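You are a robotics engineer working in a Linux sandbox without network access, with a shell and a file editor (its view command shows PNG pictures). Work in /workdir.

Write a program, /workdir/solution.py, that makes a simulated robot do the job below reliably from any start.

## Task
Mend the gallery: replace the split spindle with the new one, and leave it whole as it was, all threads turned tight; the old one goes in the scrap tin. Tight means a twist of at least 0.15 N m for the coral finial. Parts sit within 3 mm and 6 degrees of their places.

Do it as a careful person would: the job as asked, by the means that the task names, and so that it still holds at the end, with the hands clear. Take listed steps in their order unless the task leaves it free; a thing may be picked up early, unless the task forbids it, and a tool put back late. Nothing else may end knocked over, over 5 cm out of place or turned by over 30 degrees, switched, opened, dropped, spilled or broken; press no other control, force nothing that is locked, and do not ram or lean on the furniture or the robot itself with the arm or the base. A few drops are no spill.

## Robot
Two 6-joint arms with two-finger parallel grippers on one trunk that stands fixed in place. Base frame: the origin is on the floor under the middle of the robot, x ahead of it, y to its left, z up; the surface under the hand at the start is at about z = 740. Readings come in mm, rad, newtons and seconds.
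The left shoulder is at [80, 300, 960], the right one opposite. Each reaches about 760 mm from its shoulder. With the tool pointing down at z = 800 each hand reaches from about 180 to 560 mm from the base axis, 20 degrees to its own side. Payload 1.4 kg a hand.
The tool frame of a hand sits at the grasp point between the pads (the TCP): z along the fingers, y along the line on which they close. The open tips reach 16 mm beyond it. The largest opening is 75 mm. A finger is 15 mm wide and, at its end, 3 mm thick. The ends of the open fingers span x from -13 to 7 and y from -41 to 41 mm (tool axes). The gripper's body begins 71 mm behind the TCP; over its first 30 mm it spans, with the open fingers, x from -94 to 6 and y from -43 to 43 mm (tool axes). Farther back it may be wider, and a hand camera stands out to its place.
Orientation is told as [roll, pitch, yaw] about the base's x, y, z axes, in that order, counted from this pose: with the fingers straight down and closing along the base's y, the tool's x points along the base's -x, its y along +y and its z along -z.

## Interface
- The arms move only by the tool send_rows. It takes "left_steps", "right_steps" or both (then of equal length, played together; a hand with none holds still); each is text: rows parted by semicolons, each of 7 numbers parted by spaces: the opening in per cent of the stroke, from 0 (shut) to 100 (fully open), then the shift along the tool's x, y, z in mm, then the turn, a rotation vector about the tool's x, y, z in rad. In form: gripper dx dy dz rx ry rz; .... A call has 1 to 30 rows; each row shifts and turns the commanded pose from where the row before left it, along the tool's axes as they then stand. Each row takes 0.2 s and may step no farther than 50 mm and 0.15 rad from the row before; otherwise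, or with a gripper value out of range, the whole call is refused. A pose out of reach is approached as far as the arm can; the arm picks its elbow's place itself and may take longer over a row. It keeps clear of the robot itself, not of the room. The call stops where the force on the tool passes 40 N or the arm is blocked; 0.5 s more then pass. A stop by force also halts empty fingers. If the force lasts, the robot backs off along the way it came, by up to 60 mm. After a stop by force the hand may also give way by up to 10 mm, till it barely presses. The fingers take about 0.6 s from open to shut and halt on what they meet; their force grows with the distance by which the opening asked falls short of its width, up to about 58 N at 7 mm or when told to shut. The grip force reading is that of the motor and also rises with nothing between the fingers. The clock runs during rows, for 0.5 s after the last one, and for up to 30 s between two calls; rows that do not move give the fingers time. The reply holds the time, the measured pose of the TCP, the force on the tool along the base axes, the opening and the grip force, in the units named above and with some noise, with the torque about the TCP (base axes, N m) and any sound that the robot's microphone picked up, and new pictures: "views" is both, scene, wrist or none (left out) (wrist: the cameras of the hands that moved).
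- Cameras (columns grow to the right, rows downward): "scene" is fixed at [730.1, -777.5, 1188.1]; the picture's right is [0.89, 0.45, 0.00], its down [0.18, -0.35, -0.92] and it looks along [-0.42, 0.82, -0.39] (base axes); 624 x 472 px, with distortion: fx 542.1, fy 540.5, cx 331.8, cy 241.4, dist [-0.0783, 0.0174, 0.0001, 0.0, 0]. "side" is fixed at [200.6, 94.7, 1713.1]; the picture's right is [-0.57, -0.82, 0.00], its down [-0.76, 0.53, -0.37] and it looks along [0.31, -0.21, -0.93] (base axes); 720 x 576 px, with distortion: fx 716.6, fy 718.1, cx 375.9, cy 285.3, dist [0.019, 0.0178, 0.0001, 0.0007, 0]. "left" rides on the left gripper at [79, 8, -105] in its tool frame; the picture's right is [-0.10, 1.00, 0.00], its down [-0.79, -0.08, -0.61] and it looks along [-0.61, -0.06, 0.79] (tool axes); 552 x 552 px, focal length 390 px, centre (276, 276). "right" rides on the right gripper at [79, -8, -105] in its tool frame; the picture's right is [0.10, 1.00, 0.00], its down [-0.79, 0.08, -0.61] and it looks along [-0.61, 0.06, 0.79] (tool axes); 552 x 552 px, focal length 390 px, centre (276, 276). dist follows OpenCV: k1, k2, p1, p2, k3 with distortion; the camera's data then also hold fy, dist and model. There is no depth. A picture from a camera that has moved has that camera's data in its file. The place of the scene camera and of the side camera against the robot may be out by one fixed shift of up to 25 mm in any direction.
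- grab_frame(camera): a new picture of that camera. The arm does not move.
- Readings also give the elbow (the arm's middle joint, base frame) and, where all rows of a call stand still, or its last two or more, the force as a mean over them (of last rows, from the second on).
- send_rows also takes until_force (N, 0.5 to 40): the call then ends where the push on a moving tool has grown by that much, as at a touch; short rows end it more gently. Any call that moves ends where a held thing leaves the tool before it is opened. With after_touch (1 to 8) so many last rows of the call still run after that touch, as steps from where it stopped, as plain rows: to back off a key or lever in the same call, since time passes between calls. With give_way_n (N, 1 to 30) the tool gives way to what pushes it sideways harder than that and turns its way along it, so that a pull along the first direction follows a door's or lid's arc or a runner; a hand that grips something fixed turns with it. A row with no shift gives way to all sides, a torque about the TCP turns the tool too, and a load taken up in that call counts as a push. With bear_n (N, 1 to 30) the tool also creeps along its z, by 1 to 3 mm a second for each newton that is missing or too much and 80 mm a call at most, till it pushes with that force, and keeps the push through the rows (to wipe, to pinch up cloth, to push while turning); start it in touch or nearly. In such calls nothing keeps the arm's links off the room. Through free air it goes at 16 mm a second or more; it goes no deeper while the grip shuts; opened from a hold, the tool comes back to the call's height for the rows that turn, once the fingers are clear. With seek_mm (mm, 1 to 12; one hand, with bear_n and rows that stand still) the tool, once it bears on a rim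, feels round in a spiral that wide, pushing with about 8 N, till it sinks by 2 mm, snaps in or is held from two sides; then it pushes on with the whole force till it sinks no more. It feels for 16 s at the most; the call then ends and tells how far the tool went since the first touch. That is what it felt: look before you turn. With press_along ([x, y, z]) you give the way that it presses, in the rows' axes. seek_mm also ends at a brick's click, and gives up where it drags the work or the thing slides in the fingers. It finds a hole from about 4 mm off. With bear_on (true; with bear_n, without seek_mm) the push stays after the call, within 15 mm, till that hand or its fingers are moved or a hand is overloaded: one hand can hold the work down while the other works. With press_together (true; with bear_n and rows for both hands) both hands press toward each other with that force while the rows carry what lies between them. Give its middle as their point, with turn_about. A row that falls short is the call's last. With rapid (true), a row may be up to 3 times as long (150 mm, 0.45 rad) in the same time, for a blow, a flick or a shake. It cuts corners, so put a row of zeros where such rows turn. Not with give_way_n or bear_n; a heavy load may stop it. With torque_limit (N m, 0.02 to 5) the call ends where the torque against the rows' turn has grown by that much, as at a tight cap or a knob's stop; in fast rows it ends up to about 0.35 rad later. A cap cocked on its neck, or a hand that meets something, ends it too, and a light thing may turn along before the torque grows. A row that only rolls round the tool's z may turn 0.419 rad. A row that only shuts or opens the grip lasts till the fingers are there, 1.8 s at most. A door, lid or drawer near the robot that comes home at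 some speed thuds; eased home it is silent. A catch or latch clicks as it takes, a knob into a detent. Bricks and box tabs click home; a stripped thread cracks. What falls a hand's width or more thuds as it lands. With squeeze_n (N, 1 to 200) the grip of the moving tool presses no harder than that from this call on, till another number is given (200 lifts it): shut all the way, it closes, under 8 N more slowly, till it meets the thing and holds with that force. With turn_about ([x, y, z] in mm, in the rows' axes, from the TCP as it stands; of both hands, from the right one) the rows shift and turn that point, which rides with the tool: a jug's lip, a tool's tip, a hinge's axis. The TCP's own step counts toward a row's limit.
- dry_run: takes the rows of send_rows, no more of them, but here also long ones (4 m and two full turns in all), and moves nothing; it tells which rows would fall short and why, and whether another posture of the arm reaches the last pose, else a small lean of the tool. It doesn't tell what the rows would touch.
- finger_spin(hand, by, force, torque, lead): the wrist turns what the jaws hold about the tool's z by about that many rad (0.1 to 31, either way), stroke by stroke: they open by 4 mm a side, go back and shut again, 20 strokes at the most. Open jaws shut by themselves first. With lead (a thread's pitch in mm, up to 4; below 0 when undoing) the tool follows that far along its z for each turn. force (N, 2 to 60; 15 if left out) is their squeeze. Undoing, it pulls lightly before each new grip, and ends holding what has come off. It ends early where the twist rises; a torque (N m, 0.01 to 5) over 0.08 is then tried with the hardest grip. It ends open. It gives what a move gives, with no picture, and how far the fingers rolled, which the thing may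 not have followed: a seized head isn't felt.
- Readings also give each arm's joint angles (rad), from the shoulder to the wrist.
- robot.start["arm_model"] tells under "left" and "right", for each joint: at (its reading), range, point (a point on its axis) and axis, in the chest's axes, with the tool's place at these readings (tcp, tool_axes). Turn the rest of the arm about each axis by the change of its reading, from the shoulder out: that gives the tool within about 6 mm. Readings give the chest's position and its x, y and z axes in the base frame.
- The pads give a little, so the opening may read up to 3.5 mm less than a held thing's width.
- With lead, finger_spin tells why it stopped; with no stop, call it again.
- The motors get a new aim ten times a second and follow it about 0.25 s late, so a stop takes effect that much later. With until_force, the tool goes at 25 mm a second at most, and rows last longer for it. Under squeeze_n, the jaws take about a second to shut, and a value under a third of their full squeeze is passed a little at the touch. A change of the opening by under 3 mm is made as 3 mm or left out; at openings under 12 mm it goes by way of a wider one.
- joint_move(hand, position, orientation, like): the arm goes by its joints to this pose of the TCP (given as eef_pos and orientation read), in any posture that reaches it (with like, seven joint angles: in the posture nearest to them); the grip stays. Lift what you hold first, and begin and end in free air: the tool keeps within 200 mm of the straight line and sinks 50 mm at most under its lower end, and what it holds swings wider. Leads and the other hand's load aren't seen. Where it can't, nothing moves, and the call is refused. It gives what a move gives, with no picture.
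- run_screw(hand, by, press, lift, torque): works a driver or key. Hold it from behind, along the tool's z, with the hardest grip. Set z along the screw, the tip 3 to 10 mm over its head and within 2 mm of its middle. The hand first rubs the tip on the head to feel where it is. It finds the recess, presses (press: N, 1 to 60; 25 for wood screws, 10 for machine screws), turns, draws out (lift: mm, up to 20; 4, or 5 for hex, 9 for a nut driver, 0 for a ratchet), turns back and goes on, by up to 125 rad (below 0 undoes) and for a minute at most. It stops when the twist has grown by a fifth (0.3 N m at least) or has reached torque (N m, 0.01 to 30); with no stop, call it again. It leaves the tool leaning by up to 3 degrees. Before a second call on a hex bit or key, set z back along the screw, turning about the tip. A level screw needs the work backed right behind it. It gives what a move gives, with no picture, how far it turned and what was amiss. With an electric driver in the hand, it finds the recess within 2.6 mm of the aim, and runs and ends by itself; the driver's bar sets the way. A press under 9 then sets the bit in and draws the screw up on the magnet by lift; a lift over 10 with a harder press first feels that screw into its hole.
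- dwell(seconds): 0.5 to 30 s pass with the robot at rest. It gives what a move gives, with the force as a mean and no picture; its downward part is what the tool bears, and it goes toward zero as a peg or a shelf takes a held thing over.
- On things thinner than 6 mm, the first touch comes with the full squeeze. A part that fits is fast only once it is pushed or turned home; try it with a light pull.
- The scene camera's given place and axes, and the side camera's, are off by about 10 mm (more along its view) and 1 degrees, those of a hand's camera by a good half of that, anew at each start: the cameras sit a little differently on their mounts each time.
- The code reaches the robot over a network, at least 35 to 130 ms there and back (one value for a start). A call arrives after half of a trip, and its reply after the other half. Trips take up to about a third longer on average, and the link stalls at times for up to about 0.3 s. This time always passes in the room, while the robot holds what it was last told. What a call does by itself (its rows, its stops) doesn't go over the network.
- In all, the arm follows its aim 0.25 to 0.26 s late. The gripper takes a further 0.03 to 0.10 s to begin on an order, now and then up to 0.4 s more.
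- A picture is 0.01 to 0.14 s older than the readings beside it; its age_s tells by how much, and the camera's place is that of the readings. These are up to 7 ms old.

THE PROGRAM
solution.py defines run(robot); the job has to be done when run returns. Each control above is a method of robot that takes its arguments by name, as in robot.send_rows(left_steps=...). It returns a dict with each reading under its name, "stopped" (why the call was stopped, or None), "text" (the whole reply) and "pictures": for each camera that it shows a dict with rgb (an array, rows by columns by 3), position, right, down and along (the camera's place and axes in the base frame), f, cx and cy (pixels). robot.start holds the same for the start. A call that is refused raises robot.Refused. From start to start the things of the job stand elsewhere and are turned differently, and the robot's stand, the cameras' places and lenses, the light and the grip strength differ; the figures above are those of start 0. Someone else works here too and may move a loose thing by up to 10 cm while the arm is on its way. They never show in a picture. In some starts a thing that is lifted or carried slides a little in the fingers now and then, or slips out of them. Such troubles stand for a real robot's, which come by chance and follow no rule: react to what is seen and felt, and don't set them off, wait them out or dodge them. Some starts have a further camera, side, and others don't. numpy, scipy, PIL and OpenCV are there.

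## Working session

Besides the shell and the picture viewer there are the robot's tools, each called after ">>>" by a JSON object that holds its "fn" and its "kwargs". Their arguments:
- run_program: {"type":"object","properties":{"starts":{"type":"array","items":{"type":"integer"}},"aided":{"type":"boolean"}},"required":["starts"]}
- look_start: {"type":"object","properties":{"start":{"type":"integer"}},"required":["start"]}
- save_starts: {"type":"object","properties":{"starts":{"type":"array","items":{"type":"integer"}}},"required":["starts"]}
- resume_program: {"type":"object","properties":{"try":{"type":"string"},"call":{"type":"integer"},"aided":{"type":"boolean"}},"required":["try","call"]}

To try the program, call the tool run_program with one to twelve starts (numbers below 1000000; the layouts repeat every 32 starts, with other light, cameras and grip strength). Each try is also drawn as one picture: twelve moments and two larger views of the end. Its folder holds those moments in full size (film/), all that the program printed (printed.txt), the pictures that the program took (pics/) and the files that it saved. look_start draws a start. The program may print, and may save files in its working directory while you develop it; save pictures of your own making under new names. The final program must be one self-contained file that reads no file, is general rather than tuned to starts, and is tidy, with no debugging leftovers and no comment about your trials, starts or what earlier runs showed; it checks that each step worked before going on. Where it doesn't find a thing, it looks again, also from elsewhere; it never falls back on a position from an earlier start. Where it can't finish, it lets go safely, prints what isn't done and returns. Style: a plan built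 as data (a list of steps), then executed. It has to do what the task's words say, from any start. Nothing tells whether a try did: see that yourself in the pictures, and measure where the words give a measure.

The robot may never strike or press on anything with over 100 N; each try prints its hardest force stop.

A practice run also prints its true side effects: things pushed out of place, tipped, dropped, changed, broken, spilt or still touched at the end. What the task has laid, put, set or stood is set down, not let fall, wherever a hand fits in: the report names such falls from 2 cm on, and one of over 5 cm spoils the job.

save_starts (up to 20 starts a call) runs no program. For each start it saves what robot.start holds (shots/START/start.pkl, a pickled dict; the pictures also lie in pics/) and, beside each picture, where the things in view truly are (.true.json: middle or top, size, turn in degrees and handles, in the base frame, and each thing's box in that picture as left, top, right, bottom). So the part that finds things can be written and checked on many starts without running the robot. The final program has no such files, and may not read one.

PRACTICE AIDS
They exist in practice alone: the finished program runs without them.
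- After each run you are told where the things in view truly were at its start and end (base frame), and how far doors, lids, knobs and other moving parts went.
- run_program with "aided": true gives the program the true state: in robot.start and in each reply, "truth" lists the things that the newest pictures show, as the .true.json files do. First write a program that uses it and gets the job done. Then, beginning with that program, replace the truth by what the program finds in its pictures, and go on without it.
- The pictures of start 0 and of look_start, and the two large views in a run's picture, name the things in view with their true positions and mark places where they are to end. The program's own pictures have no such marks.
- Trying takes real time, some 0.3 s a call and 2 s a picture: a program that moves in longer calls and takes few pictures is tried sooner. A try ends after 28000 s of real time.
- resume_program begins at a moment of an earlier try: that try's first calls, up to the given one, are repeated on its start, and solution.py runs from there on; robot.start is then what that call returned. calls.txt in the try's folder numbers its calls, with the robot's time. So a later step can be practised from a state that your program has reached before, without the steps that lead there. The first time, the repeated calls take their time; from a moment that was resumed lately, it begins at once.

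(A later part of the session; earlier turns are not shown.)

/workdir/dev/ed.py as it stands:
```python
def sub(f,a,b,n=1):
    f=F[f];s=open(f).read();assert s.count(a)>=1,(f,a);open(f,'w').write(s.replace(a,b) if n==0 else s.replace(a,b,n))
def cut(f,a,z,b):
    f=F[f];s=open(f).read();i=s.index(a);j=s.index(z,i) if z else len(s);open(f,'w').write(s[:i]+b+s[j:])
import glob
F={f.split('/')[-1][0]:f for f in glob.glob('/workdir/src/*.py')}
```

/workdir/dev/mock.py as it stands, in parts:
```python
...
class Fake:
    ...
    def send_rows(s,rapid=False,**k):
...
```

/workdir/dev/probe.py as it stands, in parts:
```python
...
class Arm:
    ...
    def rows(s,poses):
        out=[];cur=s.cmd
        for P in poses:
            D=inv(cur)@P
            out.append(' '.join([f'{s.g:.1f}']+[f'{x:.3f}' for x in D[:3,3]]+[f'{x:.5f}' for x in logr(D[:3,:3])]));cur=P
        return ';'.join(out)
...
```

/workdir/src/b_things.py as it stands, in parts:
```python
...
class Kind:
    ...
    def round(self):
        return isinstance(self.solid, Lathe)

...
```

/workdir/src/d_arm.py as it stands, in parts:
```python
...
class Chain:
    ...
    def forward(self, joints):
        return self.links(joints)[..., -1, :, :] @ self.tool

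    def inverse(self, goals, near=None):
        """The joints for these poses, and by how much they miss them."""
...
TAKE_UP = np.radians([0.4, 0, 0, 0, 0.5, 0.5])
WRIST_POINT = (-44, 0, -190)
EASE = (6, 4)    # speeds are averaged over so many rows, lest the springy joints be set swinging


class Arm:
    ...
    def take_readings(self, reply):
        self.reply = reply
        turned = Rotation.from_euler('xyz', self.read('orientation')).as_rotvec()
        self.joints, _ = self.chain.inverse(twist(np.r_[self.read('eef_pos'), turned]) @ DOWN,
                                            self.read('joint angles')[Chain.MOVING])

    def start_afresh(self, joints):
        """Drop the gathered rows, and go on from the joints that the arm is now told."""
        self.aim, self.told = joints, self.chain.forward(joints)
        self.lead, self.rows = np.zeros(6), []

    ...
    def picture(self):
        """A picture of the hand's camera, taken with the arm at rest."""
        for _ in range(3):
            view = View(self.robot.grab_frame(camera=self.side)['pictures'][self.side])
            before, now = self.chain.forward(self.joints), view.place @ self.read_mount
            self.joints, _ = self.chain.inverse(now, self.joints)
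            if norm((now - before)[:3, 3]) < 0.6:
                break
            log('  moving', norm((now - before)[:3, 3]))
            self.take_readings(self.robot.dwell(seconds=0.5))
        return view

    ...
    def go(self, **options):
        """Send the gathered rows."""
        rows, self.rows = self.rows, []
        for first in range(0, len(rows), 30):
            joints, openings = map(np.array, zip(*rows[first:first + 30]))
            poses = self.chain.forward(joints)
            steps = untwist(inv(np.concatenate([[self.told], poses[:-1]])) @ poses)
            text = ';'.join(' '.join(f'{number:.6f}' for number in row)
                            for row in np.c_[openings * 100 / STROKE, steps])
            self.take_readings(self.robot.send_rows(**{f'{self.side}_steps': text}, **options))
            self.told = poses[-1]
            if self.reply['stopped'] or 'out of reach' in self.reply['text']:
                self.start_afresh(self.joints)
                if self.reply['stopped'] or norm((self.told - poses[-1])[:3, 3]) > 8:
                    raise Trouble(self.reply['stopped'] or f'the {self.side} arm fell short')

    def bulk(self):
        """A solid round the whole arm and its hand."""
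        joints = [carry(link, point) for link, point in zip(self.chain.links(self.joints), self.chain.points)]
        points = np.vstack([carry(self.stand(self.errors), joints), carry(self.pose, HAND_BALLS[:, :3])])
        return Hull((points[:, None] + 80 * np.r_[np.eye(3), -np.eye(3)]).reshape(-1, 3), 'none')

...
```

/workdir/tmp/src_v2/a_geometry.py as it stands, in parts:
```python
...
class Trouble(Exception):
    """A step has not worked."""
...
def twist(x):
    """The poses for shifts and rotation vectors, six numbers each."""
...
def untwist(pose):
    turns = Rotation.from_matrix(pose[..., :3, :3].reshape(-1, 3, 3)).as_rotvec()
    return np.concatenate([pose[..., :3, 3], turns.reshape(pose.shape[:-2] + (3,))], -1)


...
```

```bash
cd /workdir; cat src/e_job.py
```

```text
# ---------------------------------------------------------------- choosing poses

HEADINGS = np.arange(-15, 196, 15)
PITCH, THREAD = 1.0, 5.5        # of the finials' threads: the mm a turn, and how far they are engaged
SWING, WRIST_PACE = 0.36, 24    # of a stroke, in rad and mm a row
TIGHT = 0.27                    # N m as read; the joints' friction takes up to 0.1 of that


def hand_pose(point, heading, tilt):
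    """The tool with its pads at a point and its fingers leaning forward along a heading."""
    return shift(*point) @ turn(z=heading) @ turn(y=-np.asarray(tilt)) @ DOWN @ inv(shift(*PAD))


def grasp(kind, tilt, along=0):
    """The tool's pose on a part, in the part's frame, heading along its x."""
    if kind.grip_height:
        return hand_pose((along, 0, kind.grip_height), 0, tilt)
    pose = hand_pose((0, 0, 0), 0, tilt)
    corner = carry(pose, (FINGER_EDGE, 0, FINGER[0][0]))
    return shift(*((-np.interp(tilt, (0, 15, 30, 45), (5.3, 4.4, 2, 0)), 0, 0.3) - corner)) @ pose


def grasps_for(part):
    """The grasps to choose from, and how awkward each of them is."""
    if part.lying:
        tilt, side = np.r_[-120:-29:5, 30:121:5], 0
        along = np.sign(tilt) * (part.kind.width / 2 - 13.5)
    elif part.kind.round:
        tilt, along, side = np.arange(0, 51, 5), np.zeros(11), 0
    else:
        tilt, along, side = np.reshape(np.meshgrid(range(0, 31, 5), range(-60, 61, 20), (0, 180)), (3, -1))
    return (turn(z=side) @ np.array([grasp(part.kind, *each) for each in zip(tilt, along)]),
            0.8 * abs(tilt - (10 if part.kind.round else 0)) + 0.2 * abs(along))


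def hover(part, pose):
    """The pose over this one in which a part is clear of its stud, its socket or its neighbours."""
    return shift(z=max(part.kind.entry + 14 - pose[2, 3], 25) if part.over_home(pose) else 25) @ pose


def merit(arm, poses, rise=0.0, part=None, opening=STROKE, caution=1.0):
    """How well an arm can take these poses and rise from them; -inf where it cannot."""
    joints, margin = arm.joints_for(np.array([poses, shift(z=rise) @ poses]))
    margin = margin.min(0)
    room = clearance(arm.obstacles(), poses, HAND_BALLS)
    fingers = clearance(arm.obstacles(but=part), shift(z=2) @ poses, finger_balls(opening + 6 * caution))
    worth = 60 * np.minimum(margin, 0.4) + np.minimum(room, 15) - 3 * abs(joints[0, ..., 5])
    return np.where((margin > 0.09 * caution) & (room > 14 * caution - 7) & (fingers > 0), worth, -np.inf)


def best_of(options, complaint):
    """The choice of the highest worth among (worth, choice) pairs."""
    worth, choice = max(options, key=lambda option: option[0], default=(-np.inf, None))
    if worth == -np.inf:
        raise Trouble(complaint)
    return choice


def best_heading(arm, part, places, grasps, caution=1.0):
    """For each grasp: its best merit on the part in one of these places, and the part's pose for it."""
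    places = np.reshape(places, (-1, 1, 4, 4))
    poses = (places @ turn(z=np.arange(0, 360, 15) if part.kind.round else [0])).reshape(-1, 4, 4)
    worth = merit(arm, poses @ np.array(grasps)[:, None], (hover(part, poses[0]) - poses[0])[2, 3],
                  part, part.kind.width + 14, caution)
    worth -= 0.04 * norm((poses - part.home)[:, :3, 3], axis=1)
    return worth.max(1), poses[worth.argmax(1)]


def best_laying(arm, floor, grasps, caution=1.0):
    """For each grasp of a spindle: the best merit of a pose that holds it leaning on a floor, and that pose."""
    poses = hand_pose(np.add(floor, (0, 0, 15)), *np.reshape(np.meshgrid(HEADINGS, range(-20, 51, 5)), (2, -1)))
    leaning = lean(poses @ inv(grasps)[:, None])
    worth = merit(arm, poses, 60, None, 30, caution) + np.minimum(leaning, 50) + leaning / 10
    worth[(leaning < 29 * caution) | (leaning > 91)] = -np.inf
    return worth.max(1), poses[worth.argmax(1)]


class Turning:
    """A hand that turns a finial on its stud, stroke by stroke, between two headings."""

    def __init__(self, arms, finial, elsewhere):
        """Choose the arm and the grasp that are quickest and also serve for the finial's other place."""
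        tilts, options = np.arange(0, 51, 5), []
        grasps = np.array([grasp(FINIAL, tilt) for tilt in tilts])
        for arm in arms:
            away = finial.home[:3, 3] - arm.shoulder
            headings = np.degrees(np.arctan2(away[1], away[0])) + np.arange(-102, 103, 6)
            worth = merit(arm, finial.home @ turn(z=headings) @ grasps[:, None], 16, finial, 40)
            for grip, row, there in zip(grasps, worth, best_heading(arm, finial, elsewhere, grasps)[0]):
                degrees_a_row = np.degrees(min(SWING, WRIST_PACE / norm(carry(grip, WRIST_POINT)[:2])))
                for first, after in np.flatnonzero(np.diff(np.r_[0, row > 12, 0])).reshape(-1, 2):
                    low, high = headings[first], headings[after - 1]
                    rows_a_turn = 360 * (2 / degrees_a_row + 26 / (high - low + 1))
                    options.append((row[first:after].mean() + there - rows_a_turn / 2, (arm, grip, low, high)))
        self.finial = finial
        self.arm, self.grip, self.low, self.high = best_of(options, f'no hand can turn the {finial.name}')
        self.middle, self.turns_a_stroke = (self.low + self.high) / 2, (self.high - self.low) / 360
        log('  turning', self.arm.side, lean(self.grip @ DOWN), self.low, self.high)

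    @property
    def height(self):
        """How far the finial stands over its seat."""
        return (self.finial.pose - self.finial.home)[2, 3]

    def swing(self, heading, rise=0.0, ease=(5, 2)):
        """Turn the hand about the stud to a heading."""
        hand = self.arm.pose_at(self.arm.aim) @ inv(self.grip)
        now = (np.degrees(np.arctan2(hand[1, 0], hand[0, 0])) - self.middle + 180) % 360 + self.middle - 180
        poses = shift(z=np.linspace(0, rise, 16)) @ self.finial.pose @ turn(z=np.linspace(now, heading, 16))
        self.finial.pose = shift(z=rise) @ self.finial.pose
        return self.arm.glide(*poses @ self.grip, pace=WRIST_PACE, swing=SWING, ease=ease)

    def reach(self, heading):
        """Swing the open fingers to a heading, and see how high the finial stands."""
        arm, finial = self.arm, self.finial
        arm.grip(FINIAL.width + 14)
        self.swing(heading).go(rapid=True)
        for _ in range(3):
            arm.look()
            fit = arm.sight(finial, finial.pose, spread((0.4, 0.4, 2), 2 if self.height > 4 else 0.3))
            if fit.share < SEEN:
                finial.lost = True
                raise Trouble(f'the {finial.name} is not on its stud')
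            finial.pose = shift(z=max(0, (fit.pose - finial.home)[2, 3])) @ finial.home
            aim = finial.pose @ turn(z=heading) @ self.grip
            log('  height', (fit.pose - finial.home)[:3, 3], 'lean', lean(fit.pose), 'miss', (arm.pose - aim)[:3, 3], 'drift', arm.errors[DRIFT][[0, 1, 5]] * [1, 1, 57])
            if (abs(arm.pose - aim)[:3, 3] < (2.5, 2.5, 3)).all():
                break
            arm.descend(aim).go()

    def comes_up(self):
        """Pull lightly on the finial, and tell whether it rises."""
        arm, here = self.arm, self.arm.pose
        arm.glide(shift(z=7) @ here, pace=4).pause().go()
        log('  rise', (arm.pose - here)[2, 3])
        if (arm.pose - here)[2, 3] > 3.2:
            return True
        arm.glide(here).pause()
        return False

    def tighten(self):
        """Turn on in small steps with a firm grip, till the twist is read twice in a row."""
        for _ in range(6):
            self.reach(self.high)
            self.arm.grip(0).go(squeeze_n=45)
            twists = [0]
            for heading in np.arange(self.high - 5, self.low, -5):
                self.swing(heading, ease=[2]).go()
                twists.append(self.arm.read('ft_torque')[2])
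                if min(twists[-2:]) > TIGHT:
                    return
        raise Trouble(f'the {self.finial.name} does not get tight')


# ---------------------------------------------------------------- the job

# Where the right hand waits and looks round from, in the robot's frame: point, heading, tilt.
LOOKOUTS = [((270, -370, 1050), 42, 32), ((310, -250, 1060), 15, 28), ((260, -130, 1060), 65, 30),
            ((300, -380, 1060), -15, 28)]
DABS = np.array([(0, 0)] * 2 + [(radius * np.cos(angle), radius * np.sin(angle))
                                for radius, angle in zip(np.linspace(1.2, 3.2, 10), 2.4 * np.arange(10))])


class Job:
    def __init__(self, robot):
        self.scene = Scene()
        self.parts, self.arms = self.scene.parts, self.scene.arms
        self.arms += [Arm(robot, side, self.scene) for side in ('right', 'left')]
        for side, x in zip(('left', 'right'), POSTS):
            self.scene.add(f'{side} finial', FINIAL, shift(x, 0, 130))
            self.scene.add(f'{side} collar', COLLAR, shift(x, 0, 123))
        self.scene.add('cap', CAP, shift(z=114))
        self.scene.add('rail', RAIL, shift(z=POST_TOP))
        for x in SOCKETS:
            self.scene.add(f'spindle at {x}', SPINDLE, shift(x, 0, BASE_TOP - 10))

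    @staticmethod
    def lookout(arm, index=0):
        (x, y, z), heading, tilt = LOOKOUTS[index]
        sign = 1 if arm.side == 'right' else -1
        return arm.chain.inverse(hand_pose((x, sign * y, z), sign * heading, tilt))[0]

    def use(self, arm):
        """An arm comes to the work; the other makes way, unless it holds something."""
        for other in self.arms:
            if other is not arm and other.at_work and not other.part:
                other.travel(joints=self.lookout(other))
            other.at_work = other is arm or other.part is not None
        return arm

    @property
    def busy_arm(self):
        return next((arm for arm in self.arms if arm.part), None)

    def nearest_arm(self, point):
        return self.busy_arm or min(self.arms, key=lambda arm: norm((point - arm.shoulder)[:2]) - 60 * arm.at_work)

    # ------------------------------------------------------------ finding things

    def guess_gallery(self, views):
        """The gallery's pose in the robot's frame that best explains the colours in these views."""
        probes = [('teal', 1.0, [(x, y, 38) for x in range(-150, 151, 60) for y in (-88, -55, -20)]),
                  ('teal', -1.0, [(x, -125, 20) for x in range(-150, 151, 100)]
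                   + [(x, y, 30) for x in (-195, 195) for y in (-80, -20)]),
                  ('oak', 0.6, [(x, 0, 120) for x in range(-120, 121, 40)]),
                  ('coral', 0.4, [(x, 0, 150) for x in POSTS])]
        best = (-np.inf, None)
        xs, ys = np.mgrid[250:680:10, -480:481:10].reshape(2, -1)
        for heading in range(-180, 1, 6):
            poses = shift(xs, ys, BOARD_HEIGHT) @ turn(z=heading)
            score = 0
            for eye, view in views:
                for paint, weight, points in probes:
                    seen = carry(eye @ poses, points)
                    painted = sample(view.map(paint, 4), view.pixels(seen)) * view.shows(seen)
                    score = score + weight * painted.mean(1)
            if score.max() > best[0]:
                best = score.max(), poses[score.argmax()]
        return best[1]

    def find_gallery(self):
        for arm in self.arms:
            arm.glide(shift(z=90) @ arm.pose).follow(np.linspace(arm.aim, self.lookout(arm), 20), ease=EASE).go()
        for arm in self.arms[::-1]:
            self.use(arm)
            for index in range(len(LOOKOUTS)):
                if index:
                    arm.follow(np.linspace(arm.aim, self.lookout(arm, index), 20), ease=EASE).go()
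                view = arm.picture()
                arm.base = inv(self.guess_gallery([(arm.mount @ inv(arm.chain.forward(arm.joints)), view)]))
                if arm.look(view, breadth=0.4):
                    break
            else:
                raise Trouble('the gallery is not to be seen')
            point = carry(arm.base, (350, -150 if arm.side == 'right' else 150, 1010))
            arm.travel(hand_pose(point, np.degrees(np.arctan2(40 - point[1], -point[0])), 15))
            if not arm.look():
                raise Trouble('the gallery is not where it first seemed to be')

    def views_of(self, points, arm=None, but=None, count=3):
        """Look at these points from one place after the other, and yield the arm each time."""
        points = np.array(points, float)
        middle = points.mean(0)
        arm = self.use(arm or self.nearest_arm(middle))
        heading, tilt, away = np.array(np.meshgrid(HEADINGS, (0, 12, 24, 36), (190, 250, 320, 400))).reshape(3, -1)
        aims = carry(inv(arm.mount), np.outer(away, GAZE))
        poses = hand_pose(middle, heading, tilt) @ shift(*(PAD - aims).T)
        worth = merit(arm, poses) - away / 10
        worth[clearance(arm.obstacles(), poses, np.vstack([HAND_BALLS, finger_balls(STROKE)])) < 25] = -np.inf
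        arm.opening = arm.opening if arm.part else STROKE
        hand = moved(arm.mount, finger_shapes(arm.opening) + [(PALM, SAME)])
        for index in np.flatnonzero(worth > -np.inf):
            eye = arm.mount @ inv(poses[index])
            seen = carry(eye, points)
            depth, _ = cast(moved(eye, self.scene.everything(but)) + hand, unit(seen))
            worth[index] += 150 * np.mean(arm.view.shows(seen * [1.1, 1.1, 1]) & (depth > norm(seen, axis=1) - 18))
        for _ in range(count):
            index = best_of(zip(worth, range(len(worth))), 'there is no place to look from')
            worth -= 25 * (norm((poses - poses[index])[:, :3, 3], axis=1) < 100)
            arm.travel(poses[index])
            arm.look()
            yield arm

    def find_split_spindle(self):
        """The split spindle is the one that is much browner than the rest."""
        bellies = np.array([[(x, 0, z) for z in range(55, 80, 4)] for x in SOCKETS])
        for arm in self.views_of(bellies.mean(1)):
            hue = np.median(sample(arm.view.hue, arm.view.pixels(carry(arm.eye, bellies))), 1)
            *_, second, first = np.argsort(hue[:, 0])
            log('hue', hue[:, 0])
            if hue[first, 0] - hue[second, 0] > 0.1:
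                old = self.parts.pop(f'spindle at {SOCKETS[first]}')
                self.scene.add('split spindle', SPLIT_SPINDLE, old.home)
                return
        raise Trouble('no spindle looks split')

    def find_new_spindle(self):
        new = Part('new spindle', SPINDLE, self.parts['split spindle'].home)
        for arm in self.views_of([(x, y, z) for x, y in RACK_HOLES for z in (20, 80)]):
            fit = max((arm.sight(new, shift(x, y, 4), spread((3, 3, 0.7), 1)) for x, y in RACK_HOLES),
                      key=lambda fit: fit.share)
            if fit.share > 0.6:
                new.pose, self.parts[new.name] = fit.pose, new
                return
        raise Trouble('the new spindle is not to be seen')

    def find_tin(self):
        self.scene.add('tin', TIN, shift(-300, 20))
< truncated lines 289-310 >
...pose
        part.lost = not fit.sure
        return fit.sure

    def locate(self, part):
        """Find a part anew: where it was, then round that place, then all over the board."""
        middle = carry(part.pose, part.kind.middle)[:2]
        squares = sorted(((x, y) for x in range(-330, 331, 165) for y in (-170, -10)),
                         key=lambda square: norm(square - middle))
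        xs, ys = np.mgrid[-90:91:90, -90:91:90].reshape(2, -1)
        areas = [carry(part.pose, [part.kind.solid.low, part.kind.solid.high])]
        areas += [self.scene.ground(x + xs, np.minimum(y + ys, 100), part) for x, y in [middle] + squares]
        if not any(self.spot(arm, part) for area in areas for arm in self.views_of(area, but=part, count=2)):
            raise Trouble(f'the {part.name} is not to be seen')

    def part(self, name):
        """The part of this name, found again if it has been lost."""
        if self.parts[name].lost:
            self.locate(self.parts[name])
        return self.parts[name]

    # ------------------------------------------------------------ taking and putting

    def fetch(self, part, goal):
        """Take a part with the arm and the grasp that serve best for a move to the goal."""
        if part.held:
            return self.busy_arm
        grasps, awkward = grasps_for(part)
        options = []
        for arm in self.arms:
            taking, poses = best_heading(arm, part, part.pose, grasps)
            worth = taking + best_heading(arm, part, goal, grasps)[0] + 4 * arm.at_work - awkward
            options += [(worth[i], (arm, poses[i], grasps[i])) for i in range(len(grasps))]
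        return self.take(part, *best_of(options, f'no hand can move the {part.name}'))

    def take(self, part, arm, pose, grip):
        """Grip a part and lift it clear."""
        self.use(arm).opening = part.kind.width + 14
        grip, allowance = inv(part.pose) @ pose @ grip, np.zeros(3)
        arm.travel(shift(z=part.kind.headroom) @ part.pose @ grip)
        self.confirm(arm, part)
        for _ in range(4):
            arm.descend(shift(*allowance) @ part.pose @ grip).go()
            self.confirm(arm, part, 1.0)
            miss = (arm.pose - part.pose @ grip)[:3, 3]
            if (abs(miss) < (1.3, 1.3, 1.6 if part.kind.grip_height else 0.9)).all():
                break
            allowance -= (0.3, 0.3, 0.6) * miss.clip(-3, 3)
        arm.grip(part.kind.width - 6).go(squeeze_n=200)
        if not arm.grips(part):
            part.lost = True
            raise Trouble(f'the fingers have missed the {part.name}')
        arm.take_up(part, part.pose)
        arm.glide(hover(part, part.pose) @ grip, pace=6, ease=[4]).go()
        self.check_load(arm)
        return arm

    def check_load(self, arm, witness=None):
        """Where the held part is, by a new picture."""
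        arm.look()
        if not arm.grips(arm.part) or not arm.look_at_load():
            raise Trouble(f'the {arm.part.name} does not sit in the fingers')
        if witness:
            log('  own', untwist(arm.load) * [1, 1, 1, 57, 57, 57])
            witness.look()
            arm.look_at_load(witness)
        log('  load', arm.part.name, untwist(arm.load) * [1, 1, 1, 57, 57, 57], 'lean', lean(arm.load).round(1))
        return arm.load

    def bring(self, arm, pose):
        """Carry the held part over a pose, and tell that pose turned the way in which it is put."""
        worth, poses = best_heading(self.use(arm), arm.part, pose, [inv(arm.hold)], 0.5)
        pose = best_of(zip(worth, poses), f'the hand cannot put the {arm.part.name} there')
        arm.travel(hover(arm.part, pose) @ inv(arm.hold))
        return pose

    def let_go(self, arm, pose):
        """Open the fingers round a part that rests in this pose, rise, and see that it stays."""
        part = arm.part
        arm.glide(arm.pose).pause().grip(part.kind.width + 12)
        arm.put_down(pose)
        arm.rise(part.kind.headroom).go()
        self.confirm(arm, part, 2.0)

    def set_down(self, arm):
        """Put the held part in its berth."""
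        pose = self.bring(arm, self.scene.free_berths(arm.part))
        self.check_load(arm)
        arm.descend(shift(z=-3) @ pose @ inv(arm.hold), 12).go()
        self.let_go(arm, shift(*(arm.load - pose)[:2, 3]) @ pose)

    def lay_down(self, arm, floor, tin=None):
        """Lay the held spindle down: it is leant over, stood on the floor and lowered about its foot."""
        part, length = arm.part, arm.part.kind.grip_height
        end = best_of(zip(*best_laying(arm, floor, inv(arm.hold)[None], 0.5)),
                      f'the hand cannot lay the {part.name} there')
        axis, last = (end @ arm.hold)[:3, 2], np.arccos(12 / length)
        arc = [shift(*unit(axis[:2]) * length * (np.sin(angle) - np.sin(last)),
                     length * (np.cos(angle) - np.cos(last))) @ end
               for angle in np.linspace(min(np.arccos(axis[2]), last), last, 8)]
        arm.travel(shift(z=38) @ arc[0])
        self.check_load(arm)
        if tin:
            self.confirm(arm, tin)
        arm.glide(arc[0], pace=8, ease=[5]).go()
        arm.grip(0).glide(*arc, pace=3).go(squeeze_n=9)
        bearing = np.degrees(np.arctan2(axis[1], axis[0]))
        arm.put_down(shift(*floor) @ shift(z=part.kind.width / 2) @ turn(z=bearing) @ turn(y=90) @ shift(z=-length))
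        arm.grip(part.kind.width + 14).rise(60, 15).go(squeeze_n=200)
        arm.look()
        self.spot(arm, part)

    def enter(self, arm, pose, rim, witness=None):
        """Start the held part on a stud or in a socket, dabbing round the place till it sinks past the rim."""
        pose, allowance = shift(z=rim - 7 - pose[2, 3]) @ pose, np.zeros(2)
        for dab in DABS:
            self.check_load(arm, witness)
            arm.descend(shift(*dab + allowance) @ pose @ inv(arm.hold), 15).go()
            log('  dab', dab, arm.load[:3, 3])
            if arm.load[2, 3] < rim - 3 and self.check_load(arm, witness)[2, 3] < rim - 2.5:
                return
            allowance -= 0.3 * ((arm.load - pose)[:2, 3] - dab).clip(-2, 2)
            arm.glide(shift(z=15) @ pose @ inv(arm.hold), pace=6, ease=[4]).go()
        raise Trouble(f'the {arm.part.name} will not go in')

    def press_home(self, arm, pose, witness=None):
        """Press the held part down to a pose, and work it to and fro if it catches."""
        ends = [(x, 0, 0) for x in arm.part.kind.holes or [0]]
        for size in (0, 3, 5, 7):
            aim = shift(z=-4) @ pose @ inv(arm.hold)
            arm.glide(aim, pace=3)
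            for angle in np.linspace(0, 6 * np.pi, 25) if size else []:
                radius = size * min(1, 1.6 * np.sin(angle / 6))
                arm.glide(shift(radius * np.cos(angle), radius * np.sin(angle)) @ aim)
            arm.pause().go()
            lack = carry(self.check_load(arm, witness), ends)[:, 2].max() - pose[2, 3]
            log('  press', size, 'lack', lack)
            if lack < 1.5:
                return
        raise Trouble(f'the {arm.part.name} will not go down')

    # ------------------------------------------------------------ the steps for plain parts

    def take_off(self, name, berths):
        part = self.part(name)
        part.berths = berths
        self.set_down(self.fetch(part, self.scene.free_berths(part)))

    def put_on(self, name):
        """Put a part in its home. The ends of a long one are watched by the other hand's camera."""
        part, witness = self.part(name), None
        if part.seated:
            return
        if not part.kind.round and not part.held:
            self.locate(part)
        arm = self.fetch(part, part.home)
        pose = self.bring(arm, part.home)
        if not part.kind.round:
            other, sign = (self.arms[1], -1) if arm is self.arms[0] else (self.arms[0], 1)
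            witness = next(self.views_of([(sign * x, -15, z) for x in (90, 165) for z in (100, 165)], other))
        self.enter(arm, pose, part.kind.entry, witness)
        self.press_home(arm, pose, witness)
        self.let_go(arm, part.home)

    def scrap(self, name):
        tin, part = self.part('tin'), self.part(name)
        if not part.held and not self.in_tin(part):
            grasps, options = grasps_for(part)[0], []
            for arm in self.arms:
                taking, poses = best_heading(arm, part, part.pose, grasps)
                worth = taking + best_laying(arm, carry(tin.pose, (0, 0, TIN_FLOOR)), grasps)[0]
                options += [(worth[i], (arm, poses[i], grasps[i])) for i in range(len(grasps))]
            self.take(part, *best_of(options, f'no hand can bring the {name} to the tin'))
        if part.held:
            self.lay_down(self.busy_arm, carry(tin.pose, (0, 0, TIN_FLOOR)), tin)
        if not self.in_tin(self.part(name)):
            raise Trouble(f'the {name} is not in the tin')

    def in_tin(self, part):
        return TIN.solid.gap(carry(inv(self.parts['tin'].pose) @ part.pose, part.kind.middle)) < 0

    # ------------------------------------------------------------ the steps for the finials

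    def come_to(self, turning):
        """Bring the open fingers round a finial that stands on its stud."""
        arm, finial = self.use(turning.arm), turning.finial
        finial.pose, arm.opening = shift(z=turning.height) @ finial.home, FINIAL.width + 14
        aim = finial.pose @ turn(z=turning.middle) @ turning.grip
        arm.travel(shift(z=FINIAL.headroom) @ aim)
        self.confirm(arm, finial, 1.0)
        finial.pose = shift(z=turning.height) @ finial.home
        arm.descend(aim)

    def unscrew(self, name, berths):
        finial = self.part(name)
        if finial.held or not finial.over_home(finial.pose):
            return self.take_off(name, berths)
        finial.berths = berths
        turning = Turning(self.arms, finial, self.scene.free_berths(finial))
        arm = turning.arm
        self.come_to(turning)
        for turned in np.arange(0, 10, turning.turns_a_stroke):
            turning.reach(turning.low)
            arm.grip(FINIAL.width - 6)
            turning.swing(turning.high, PITCH * turning.turns_a_stroke).go(rapid=True, squeeze_n=200)
            if max(turning.height, PITCH * turned) > THREAD - 0.3 and turning.comes_up():
                break
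        else:
            raise Trouble(f'the {name} does not come off')
        finial.pose = shift(z=THREAD) @ finial.home
        arm.take_up(finial, arm.pose @ inv(turning.grip))
        arm.rise(14, 6).go()
        self.check_load(arm)
        self.set_down(arm)

    def screw_on(self, name):
        """Start a finial on its stud, run it down with a light grip, and tighten it."""
        finial = self.part(name)
        if finial.held or not finial.over_home(finial.pose):
            arm = self.fetch(finial, finial.home)
            self.enter(arm, self.bring(arm, finial.home), STUD_TOP)
            self.let_go(arm, shift(z=THREAD) @ finial.home)
        turning = Turning(self.arms, finial, finial.home)
        arm, turns_to_spare = turning.arm, 1.1
        self.come_to(turning)
        for _ in np.arange(0, turning.height / PITCH + 4, turning.turns_a_stroke):
            turning.reach(turning.high)
            turns_to_spare -= turning.turns_a_stroke * (turning.height < 0.6)
            arm.grip(0)
            turning.swing(turning.low, -min(turning.height, PITCH * turning.turns_a_stroke)).go(rapid=True, squeeze_n=12)
            if turns_to_spare < 0:
                break
        turning.tighten()
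        arm.grip(FINIAL.width + 14).go(squeeze_n=200)
        turning.reach(turning.middle)
        arm.rise(FINIAL.headroom).go()
        if turning.height > 2:
            raise Trouble(f'the {name} is tight but stands proud')

    def clear_away(self):
        self.use(None)

    # ------------------------------------------------------------ after a step has failed

    def recover(self):
        """Take stock of what the hands hold, and bring them up into free air."""
        for arm in self.arms:
            arm.start_afresh(arm.chain.inverse(arm.told, arm.joints)[0])
            arm.take_readings(arm.robot.dwell(seconds=0.5))
            part = arm.part
            if part and not arm.grips(part):
                x, y = arm.load[:2, 3]
                carried_off = norm((x, y) - part.pose[:2, 3]) > 30
                part.lost = True
                arm.put_down(shift(*self.scene.ground([x], [y], part)[0]) if carried_off else part.pose)
            if arm.part:
                arm.rise((hover(part, arm.load) - arm.load)[2, 3], 6).go(squeeze_n=200)
            elif arm.at_work:
                arm.grip(max(arm.read('opening'), part.kind.width + 12 if part else 39)).go(squeeze_n=200)
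                if clearance(arm.obstacles(), arm.pose[None], finger_balls(arm.opening)) < 15:
                    arm.rise(40).go()

    def give_up(self):
        """Put down what a hand still holds, and take the hands away."""
        arm = self.busy_arm
        if arm and arm.part.berths:
            self.set_down(arm)
        elif arm:
            self.lay_down(arm, (0, -55, BASE_TOP))


ASIDE = [(side * x, y, z) for side in (-1, 1)
         for x, y, z in ((135, -75, BASE_TOP), (85, -75, BASE_TOP), (200, -72, 0), (200, -140, 0), (265, -140, 0))]
ON_BATTENS = [(0, -150, 8)]
ON_CAP = [(0, -150, 17)]

PLAN = [
    ('find_gallery',),
    ('find_split_spindle',),
    ('find_new_spindle',),
    ('unscrew', 'right finial', ASIDE),
    ('take_off', 'right collar', ASIDE),
    ('unscrew', 'left finial', ASIDE),
    ('take_off', 'left collar', ASIDE),
    ('take_off', 'cap', ON_BATTENS),
    ('take_off', 'rail', ON_CAP),
    ('find_tin',),
    ('scrap', 'split spindle'),
    ('put_on', 'new spindle'),
    ('put_on', 'rail'),
    ('put_on', 'cap'),
    ('put_on', 'left collar'),
    ('screw_on', 'left finial'),
    ('put_on', 'right collar'),
    ('screw_on', 'right finial'),
    ('clear_away',),
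]
WAY_OUT = [('give_up',), ('clear_away',)]
ATTEMPTS = 4


def attempt(robot, job, action, *details):
    """Do a step, again if it goes wrong, and tell whether it has worked."""
    for number in range(ATTEMPTS):
        try:
            if number or action == 'give_up':
                job.recover()
            getattr(job, action)(*details)
            return True
        except (Trouble, robot.Refused) as trouble:
            log('TROUBLE', trouble, [x.name for x in __import__('traceback').extract_tb(trouble.__traceback__)])
            print(f'{words(action, *details)}: {trouble}')
    return False


def words(action, name='', *_):
    return f"{action.replace('_', ' ')} {name}".strip()


def run(robot):
    job = Job(robot)
    for number, step in enumerate(PLAN):
        if not attempt(robot, job, *step):
            print('Not done:', '; '.join(words(*step) for step in PLAN[number:]))
            for step in WAY_OUT:
                attempt(robot, job, *step)
            return
    print('The gallery is mended.')
```

```bash
cd /workdir; sed -n 286,314p src/e_job.py; cat src/b_things.py; cat dev/wrap.py dev/full.py lg.py
```

```text
    def find_tin(self):
        self.scene.add('tin', TIN, shift(-300, 20))
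        self.locate(self.parts['tin'])

    def confirm(self, arm, part, doubt=4.0):
        """Check in a new picture that a part rests where it is thought to, and note its pose."""
        arm.look()
        fit = arm.sight(part, part.pose, spread((doubt if part.kind.round else 1.0, doubt, 0.4), (0.5, 0.5, 1.5)))
        log('  confirm', part.name, untwist(fit.pose) * [1, 1, 1, 57, 57, 57])
        if fit.share < SEEN:
            part.lost = True
            raise Trouble(f'the {part.name} is not where it should be')
        if not part.seated:
            part.pose = fit.pose

    def spot(self, arm, part):
        """Look for a part in the newest picture, where it was and anywhere else; tell whether it is found."""
        fit = arm.sight(part, part.pose, spread((5, 5, 0.5), (1.5, 1.5, 2) if part.kind.round else (0.3, 0.3, 2)))
        if fit.share < 0.7:
            fit = max([fit] + [other for other in arm.sightings(part) if other.share > 0.65],
                      key=lambda fit: fit.share * fit.sure)
        log('  spot', part.name, untwist(fit.pose) * [1, 1, 1, 57, 57, 57], fit.share)
        if fit.sure:
            part.pose = part.home if norm((fit.pose - part.home)[:3, 3]) < 1.5 and not part.kind is TIN else fit.pose
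        part.lost = not fit.sure
        return fit.sure

    def locate(self, part):
# ---------------------------------------------------------------- the things of the job

BOARD_HEIGHT = 752
BASE_TOP, POST_TOP, STUD_TOP = 40, 100, 140
POSTS, SOCKETS = (-140, 140), (-90, -45, 0, 45, 90)
RACK_HOLES = [(220, -20), (265, -20), (310, -20), (355, -20), (220, 40), (265, 40), (310, 40)]

POST = Lathe([(11, 0), (11, 12), (7, 16), (10.4, 30), (7, 44), (11, 48), (11, 60)], 'teal')
STUD = Lathe([(3, POST_TOP), (3, STUD_TOP - 1.5), (1.7, STUD_TOP)], 'steel')
TURNING = [(3, 0), (4, 1.5), (4, 10), (7.5, 10), (7.5, 16), (5.2, 19), (8, 34), (8, 46),
           (5.2, 60.7), (7.5, 63.8), (7.5, 70), (4, 70), (4, 78.5), (3, 80)]


@dataclass(eq=False)
class Kind:
    solid: object
    grip_height: float = 0.0    # of the pads over the part's foot; 0: pinched with the very tips
    entry: float = STUD_TOP     # the height at which the foot meets the stud or the socket
    holes: tuple = ()           # along x, as they show on top

    @property
    def round(self):
        return isinstance(self.solid, Lathe)

    @property
    def width(self):
        return 2 * self.solid.high[1]

    @property
    def middle(self):
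        return (self.solid.low + self.solid.high) / 2

    @property
    def stances(self):
        """The ways to rest on a level surface, with the middle over the origin."""
        if not self.round:
            return turn(z=np.arange(-60, 61, 3))
        lying = shift(z=self.width / 2) @ turn(z=np.arange(0, 360, 10)) @ turn(y=90) @ shift(*-self.middle)
        return [SAME, *lying] if self.solid.high[2] > self.width else [SAME]

    @property
    def headroom(self):
        """How far the open fingers rise to be clear of the part."""
        return self.solid.high[2] - self.grip_height + 22


FINIAL = Kind(Lathe([(8, 0), (8, 2.5), (6.5, 6), (7.9, 13.4), (12.4, 17), (12.4, 26), (4, 34)], 'coral'), 21.5)
COLLAR = Kind(Lathe([(11.7, 0), (11.7, 4.1), (7.8, 7)], 'brass'))
CAP = Kind(Hull([(x * (159.8 - inset), y * (13.9 - inset), z) for x in (1, -1) for y in (1, -1)
                 for inset, z in ((1.4, 0), (0, 1.4), (0, 7.5), (1.4, 8.9))], 'oak'), 7.0, holes=POSTS)
RAIL = Kind(box((-156, 156), (-11, 11), (0, 14), 'teal'), 13.5, holes=POSTS)
SPINDLE = Kind(Lathe(TURNING, 'cream'), 42.0, BASE_TOP)
SPLIT_SPINDLE = Kind(Lathe(TURNING, 'brown'), 42.0, BASE_TOP)
TIN = Kind(Hull([(x * (65 - inset), y * (49 + inset), z) for x in (1, -1) for y in (1, -1)
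                 for inset in (0, 6) for z in (0, 24)], 'steel'))
TIN_FLOOR = 4
TIN_SHELL = ([(box((-65, 65), (-55, 55), (0, TIN_FLOOR), 'steel'), SAME)]
             + [(box((-1, 1), (-55, 55), (0, 24), 'steel'), shift(x)) for x in (-64, 64)]
             + [(box((-65, 65), (-1, 1), (0, 24), 'steel'), shift(0, y)) for y in (-54, 54)])


def hole(radius):
    return Lathe([(radius, 0), (radius, 0.05)], 'dark')


GALLERY = ([(box((-160, 160), (-95, 25), (20, BASE_TOP), 'teal'), SAME)]
           + [(POST, shift(x, 0, BASE_TOP)) for x in POSTS])
BOARD = ([(box((-429.6, 429.6), (-234.5, 104.4), (-12, -0.2), 'wood'), SAME),
          (box((200, 375), (-40, 60), (0, 14), 'wood'), SAME)]
         + [(box((-5, 5), (-221, -125), (0, 8), 'wood'), shift(x)) for x in (-100, 100)]
         + [(hole(4.25), shift(x, y, 14)) for x, y in RACK_HOLES])
FITTINGS = ([(box((-148.5, 148.5), (-86, 16), (0, 20), 'oak'), SAME)]
            + [(STUD, shift(x)) for x in POSTS]
            + [(box((-7, 7), (-7, 7), (0, 12), 'wood'), shift(x, y))
               for x in (230, 300) for y in (-105, -175)])
SURROUNDS = [(box((-900, 900), (-300, 600), (-200, -12), 'none'), SAME),
             (Hull([(x, y, z) for x in (-300, 300) for y, z in ((120, -12), (180, 270), (400, -12))],
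                   'none'), SAME)]

# The robot's slab, pole and shoulders, in its own frame.
TRUNK = ([(box((-150, 174), (-440, 440), (780, 859), 'none'), SAME)]
         + [(Lathe([(38, 850), (38, 1300)], 'none'), shift(x, y)) for x, y in ((0, 0), (80, 300), (80, -300))])

# The hand, in the tool frame. A finger's sections are (z, x of its far edge, thickness).
FINGER = [(15.8, -4.2, 2.8), (9.5, -10.8, 3.1), (-9.35, -25, 6.9), (-35, -40, 17), (-70, -60, 31)]
FINGER_EDGE = 6.5
FINGER_PIECES = {
    side: [Hull([(x, side * y, z) for z, far, thick in sections
                 for x, y in ((FINGER_EDGE, 0), (FINGER_EDGE, thick), (far, 0), (far, 2))], 'hand')
           for sections in (FINGER[:3], FINGER[2:4], FINGER[3:])] for side in (1, -1)}
PALM = box((-94, 10), (-70, 70), (-130, -50), 'hand')
PAD = (-1, 0, 6)
STROKE = 75


def finger_shapes(opening, pieces=3):
    return [(piece, shift(y=side * opening / 2))
            for side in (1, -1) for piece in FINGER_PIECES[side][:pieces]]


def finger_balls(opening):
    depth, far, thick = np.array(FINGER[::-1]).T
    return np.array([(x, side * (opening / 2 + y), z, 0)
                     for z in (15.8, 9.5, 0, -9, -22, -35, -50) for side in (1, -1)
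                     for x in np.linspace(FINGER_EDGE, np.interp(z, depth, far), 2 if z > 5 else 3)
                     for y in (0, np.interp(z, depth, thick))])


HAND_BALLS = np.array([(x, y, -63, 15) for x in (-4, -30, -56, -82) for y in (-48, -24, 0, 24, 48)]
                      + [(-44, 0, -100, 38), (-44, 0, -166, 75)]
                      + [(15, 0, -108, 14), (45, 0, -108, 16), (84, 0, -111, 26)], float)


"""dev harness: logs, overlays, checkpoints"""
import sys,os,pickle,time,glob,types,traceback
import numpy as np,cv2
np.set_printoptions(precision=2,suppress=True,linewidth=220)
def load():
    m=types.ModuleType('mend');sys.modules['mend']=m
    for f in sorted(glob.glob('/workdir/src/*.py')): exec(compile(open(f).read(),f,'exec'),m.__dict__)
    return m
m=load()
LOG=None;S=types.SimpleNamespace(calls=0,pic=0,t=0,truth=None,real=time.time())
def log(*a):
    if LOG: print(f'[{S.calls} {S.t:.0f}s {time.time()-S.real:.0f}r]',*a,file=LOG,flush=True)
m.log=log
def six(M): return m.untwist(M)*[1,1,1,57.3,57.3,57.3]
LAST={}
def changes(tr):
    if not hasattr(S,'G'):
        import json,re
        n=int(re.search(r'start(\d+)',os.getcwd()).group(1))%32
        c=[t for f in glob.glob(f'/workdir/shots/{n}/pics/*.true.json') for t in json.load(open(f))['things'] if t['name']=='oak capping strip'][0]
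        S.G=m.inv(m.shift(*c['centre'][:2],752)@m.turn(z=c['yaw']));S.yaw=c['yaw']
    for t in tr:
        if 'centre' not in t or 'tilt' not in t or not any(k in t['name'] for k in('spindle','rail','strip','collar','finial','dresser','tin','board')): continue
        v=np.r_[m.carry(S.G,t['centre']),t['tilt'],t.get('yaw',0)*('finial' in t['name'])/3];L=LAST.setdefault(t['name'],[])
        if 'finial' in t['name'] or 'collar' in t['name'] or t['name']=='spindle': L=LAST.setdefault((t['name'],round(v[0]/45),round(v[1]/45)),[])
        if not any(abs(v-w).max()<1.1 for w in L[-1:]):
            L.append(v)
            if S.t>30: log('  TRUE',t['name'],v[:3].round(0),'tilt',t['tilt'],'yaw',t.get('yaw',0)-S.yaw)
class Robot:
    def __init__(s,r): s.r=r;s.start=r.start;s.Refused=r.Refused
    def __getattr__(s,n):
        if n.startswith('__'): raise AttributeError(n)
        def f(**k):
            r=getattr(s.r,n)(**k);S.calls+=1;S.t=r.get('time',S.t)
            if 'truth' in r and r.get('pictures'): S.truth=r['truth'];changes(r['truth'])
            ex=[l for l in r['text'].split('\n') if not l.startswith(('left_','right_','time','chest','taken','left joints','right joints'))and l.strip()]
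            if r['stopped'] or ex: log('   !!',n,r['stopped'],ex)
            return r
        return f
def patch():
    V=m.View;init,fit=V.__init__,V.fit
    def i(s,p):
        init(s,p);S.pic+=1;s.id=S.pic;s.k=0;cv2.imwrite(f'v{s.id:03d}.png',s.rgb[:,:,::-1])
    def f(s,shapes,frame,cov,others,pitch=3,breadth=1.):
        r=fit(s,shapes,frame,cov,others,pitch,breadth)
        P=s.outline(shapes,r.pose,others,pitch)[0]
        with open('fits.pkl','ab') as o: pickle.dump((s.id,s.k,s.pixels(m.carry(r.pose,P)).astype(np.float32)),o)
        s.k+=1
        log(f'  fit v{s.id}',shapes[0][0].paint,len(shapes),f'share {r.share:.2f} n {r.count}','off',None if r.offset is None else r.offset*[1,1,1,57.3,57.3,57.3])
        return r
    V.__init__,V.fit=i,f
    send=m.Arm.go
    def sd(s,**k):
        j=s.rows;r=send(s,**k);who='<'.join(x.name for x in traceback.extract_stack()[-2:-4:-1])
        A=s.pose_at(s.aim)
        log(s.side[0],who,len(j),'pad',m.carry(s.pose,m.PAD),'err',(s.pose-A)[:3,3],'F',s.read('contact_force'),s.read('ft_torque'),'op',s.read('opening'),s.read('gripper_force'),k or '')
        return r
    m.Arm.go=sd
def checkpoint(job,i):
    keep=[(a.robot,getattr(a,'view',None),a.reply) for a in job.arms]
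    for a in job.arms: a.robot=None;a.view=None;a.reply={k:v for k,v in a.reply.items() if k!='pictures'}
    pickle.dump((i,job),open(f'ck{S.calls}.pkl','wb'))
    for a,k in zip(job.arms,keep): a.robot,a.view,a.reply=k
def begin(robot,resume=None):
    global LOG
    LOG=open('log.txt','w');patch();robot=Robot(robot)
    if resume:
        i,job=pickle.load(open(resume,'rb'));S.calls=int(resume.split('ck')[-1][:-4])
        for a in job.arms: a.robot=robot;a.rows=[]
    else: i,job=0,m.Job(robot)
    return i,job
def steps(job,i=0,stop=None):
    for k in range(i,len(m.PLAN) if stop is None else stop):
        a,*d=m.PLAN[k];checkpoint(job,k);log('=====',k,a,d,f'real {time.time()-S.real:.0f}');
        if not m.attempt(job.arms[0].robot,job,a,*d):
            log('GIVE UP');print('GAVE UP at',k)
            for st in m.WAY_OUT: m.attempt(job.arms[0].robot,job,*st)
            break
    checkpoint(job,stop)
    log('===== end',f'real {time.time()-S.real:.0f} cpu {time.process_time():.0f}')
def truth(*names):
    for t in S.truth or []:
        if any(n in t['name'] for n in names): log('  TRUE',t['name'],t.get('centre'),t.get('yaw'),t.get('tilt'),t.get('foot_top_z'))
def guard(main):
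    def run(robot):
        try: main(robot)
        except Exception as e: log(traceback.format_exc());print('EXC',repr(e))
    return run
import sys
sys.path.insert(0,'/workdir/dev')
from wrap import *
@guard
def run(robot):
    i,job=begin(robot)
    steps(job,i)
import sys,re,glob
# lg.py RUN from to [v]: compact log
d=glob.glob(f'/workdir/runs/*{sys.argv[1]}')[-1] if not sys.argv[1][:3].isdigit() or '_' not in sys.argv[1] else '/workdir/runs/'+sys.argv[1].replace('_','_start')
a=int(sys.argv[2]) if len(sys.argv)>2 else 0;b=int(sys.argv[3]) if len(sys.argv)>3 else 9999
v=len(sys.argv)>4
c=0
for l in open(d+'/log.txt'):
    m=re.match(r'\[(\d+) (\d+)s \d+r\](.*)',l)
    if m: c=int(m.group(1));l=f'{c} {m.group(3).strip()}'+(f' t{m.group(2)}' if '=====' in l else '')
    if not a<=c<=b: continue
    if ' fit v' in l and not v:
        if float(re.search(r'share ([\d.]+)',l).group(1))>0.7: continue
    if 'TRUE spindle' in l and not v: continue
    l=re.sub(r'-?\d+\.\d+',lambda x:x.group(0) if abs(float(x.group(0)))<1 and len(x.group(0))<6 else f'{float(x.group(0)):.1f}',l)
    l=re.sub(r' +',' ',l).replace('[ ','[').replace(' ]',']').replace("{'rapid': True}",'R').rstrip()
    print(l[:220])
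```

```bash
cd /workdir/dev; cat > /tmp/e1.py <<'EOF'
from ed import *
cut('d','''            joints, openings = map(np.array, zip(*rows[first:first + 30]))''','''    def bulk(self):''','''            lines = []
            for joints, opening in rows[first:first + 30]:
                goal = self.chain.forward(joints)
                step = ROW_GRAIN * np.round(untwist(inv(self.told) @ goal) / ROW_GRAIN)
                self.told = self.told @ twist(step)
                lines.append(' '.join(f'{number:.3f}' for number in (opening * 100 / STROKE, *step)))
            self.take_readings(self.robot.send_rows(**{f'{self.side}_steps': ';'.join(lines)}, **options))
            if self.reply['stopped'] or 'out of reach' in self.reply['text']:
                self.start_afresh(self.joints)
                if self.reply['stopped'] or norm((self.told - goal)[:3, 3]) > 8:
                    raise Trouble(self.reply['stopped'] or f'the {self.side} arm fell short')

''')
sub('d',"WRIST_POINT = (-44, 0, -190)\n","WRIST_POINT = (-44, 0, -190)\nROW_GRAIN = np.repeat([0.1, 0.001], 3)    # rows are played no finer than this\n")
sub('d','''            self.joints, _ = self.chain.inverse(now, self.joints)
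            if norm((now - before)[:3, 3]) < 0.6:
                break
''','''            if norm((now - before)[:3, 3]) < 2:
                break
''')
EOF
python3 /tmp/e1.py; cd ..; grep -n "def picture" -A14 src/d_arm.py; grep -h "moving" runs/017_start19[2-6]/log.txt | awk '{print $NF}' | sort -n | awk '{a[NR]=$1} END{print NR, a[1],a[int(NR*.25)],a[int(NR*.5)],a[int(NR*.75)],a[int(NR*.9)],a[int(NR*.97)],a[NR]}'; grep -n "=====\|TROUBLE" runs/017_start193/log.txt | cut -c1-150
```

```text
199:    def picture(self):
200-        """A picture of the hand's camera, taken with the arm at rest."""
201-        for _ in range(3):
202-            view = View(self.robot.grab_frame(camera=self.side)['pictures'][self.side])
203-            before, now = self.chain.forward(self.joints), view.place @ self.read_mount
204-            self.joints, _ = self.chain.inverse(now, self.joints)
205-            if norm((now - before)[:3, 3]) < 0.6:
206-                break
207-            log('  moving', norm((now - before)[:3, 3]))
208-            self.take_readings(self.robot.dwell(seconds=0.5))
209-        return view
210-
211-    def in_the_way(self):
212-        """The hands and what they hold, in the camera's frame."""
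213-        shapes = []
959 0.6003869587121208 0.6908346841151889 0.7965606641440388 0.9215904200660255 1.0577270040482858 1.1914998227781222 1.653859743183995
5:[0 0s 2r] ===== 0 find_gallery [] real 2
23:[16 33s 47r] ===== 1 find_split_spindle [] real 47
29:[19 42s 58r] ===== 2 find_new_spindle [] real 58
40:[21 46s 63r] ===== 3 unscrew ['right finial', [(-135, -75, 40), (-85, -75, 40), (-200, -72, 0), (-200, -140, 0), (-265, -140, 0), (135, -75, 40), (
197:[93 204s 404r] ===== 4 take_off ['right collar', [(-135, -75, 40), (-85, -75, 40), (-200, -72, 0), (-200, -140, 0), (-265, -140, 0), (135, -75, 40
228:[105 227s 444r] ===== 5 unscrew ['left finial', [(-135, -75, 40), (-85, -75, 40), (-200, -72, 0), (-200, -140, 0), (-265, -140, 0), (135, -75, 40)
447:[223 438s 859r] ===== 6 take_off ['left collar', [(-135, -75, 40), (-85, -75, 40), (-200, -72, 0), (-200, -140, 0), (-265, -140, 0), (135, -75, 40
490:[239 473s 921r] ===== 7 take_off ['cap', [(0, -150, 8)]] real 921
537:[259 506s 973r] ===== 8 take_off ['rail', [(0, -150, 17)]] real 973
580:[279 536s 1046r] ===== 9 find_tin [] real 1046
598:[281 542s 1057r] ===== 10 scrap ['split spindle'] real 1057
670:[316 589s 1153r] ===== 11 put_on ['new spindle'] real 1153
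740:[369 655s 1300r] ===== 12 put_on ['rail'] real 1300
856:[414 726s 1489r] ===== 13 put_on ['cap'] real 1489
888:[432 758s 1553r] TROUBLE stopped in row 8 (left hand): the held thing left the tool; the commanded pose is now the measured one ['attempt', 'put_o
1019:[510 846s 1726r] ===== 14 put_on ['left collar'] real 1726
1085:[534 901s 1907r] TROUBLE the left collar will not go down ['attempt', 'put_on', 'press_home']
1124:[549 936s 2045r] TROUBLE the left collar will not go down ['attempt', 'put_on', 'press_home']
1170:[574 976s 2213r] TROUBLE the left collar will not go down ['attempt', 'put_on', 'press_home']
1209:[589 1009s 2352r] TROUBLE the left collar will not go down ['attempt', 'put_on', 'press_home']
1230:[603 1034s 2417r] ===== end real 2417 cpu 101Traceback (most recent call last):
  File "/tmp/e1.py", line 1, in <module>
    from ed import *
ModuleNotFoundError: No module named 'ed'
```

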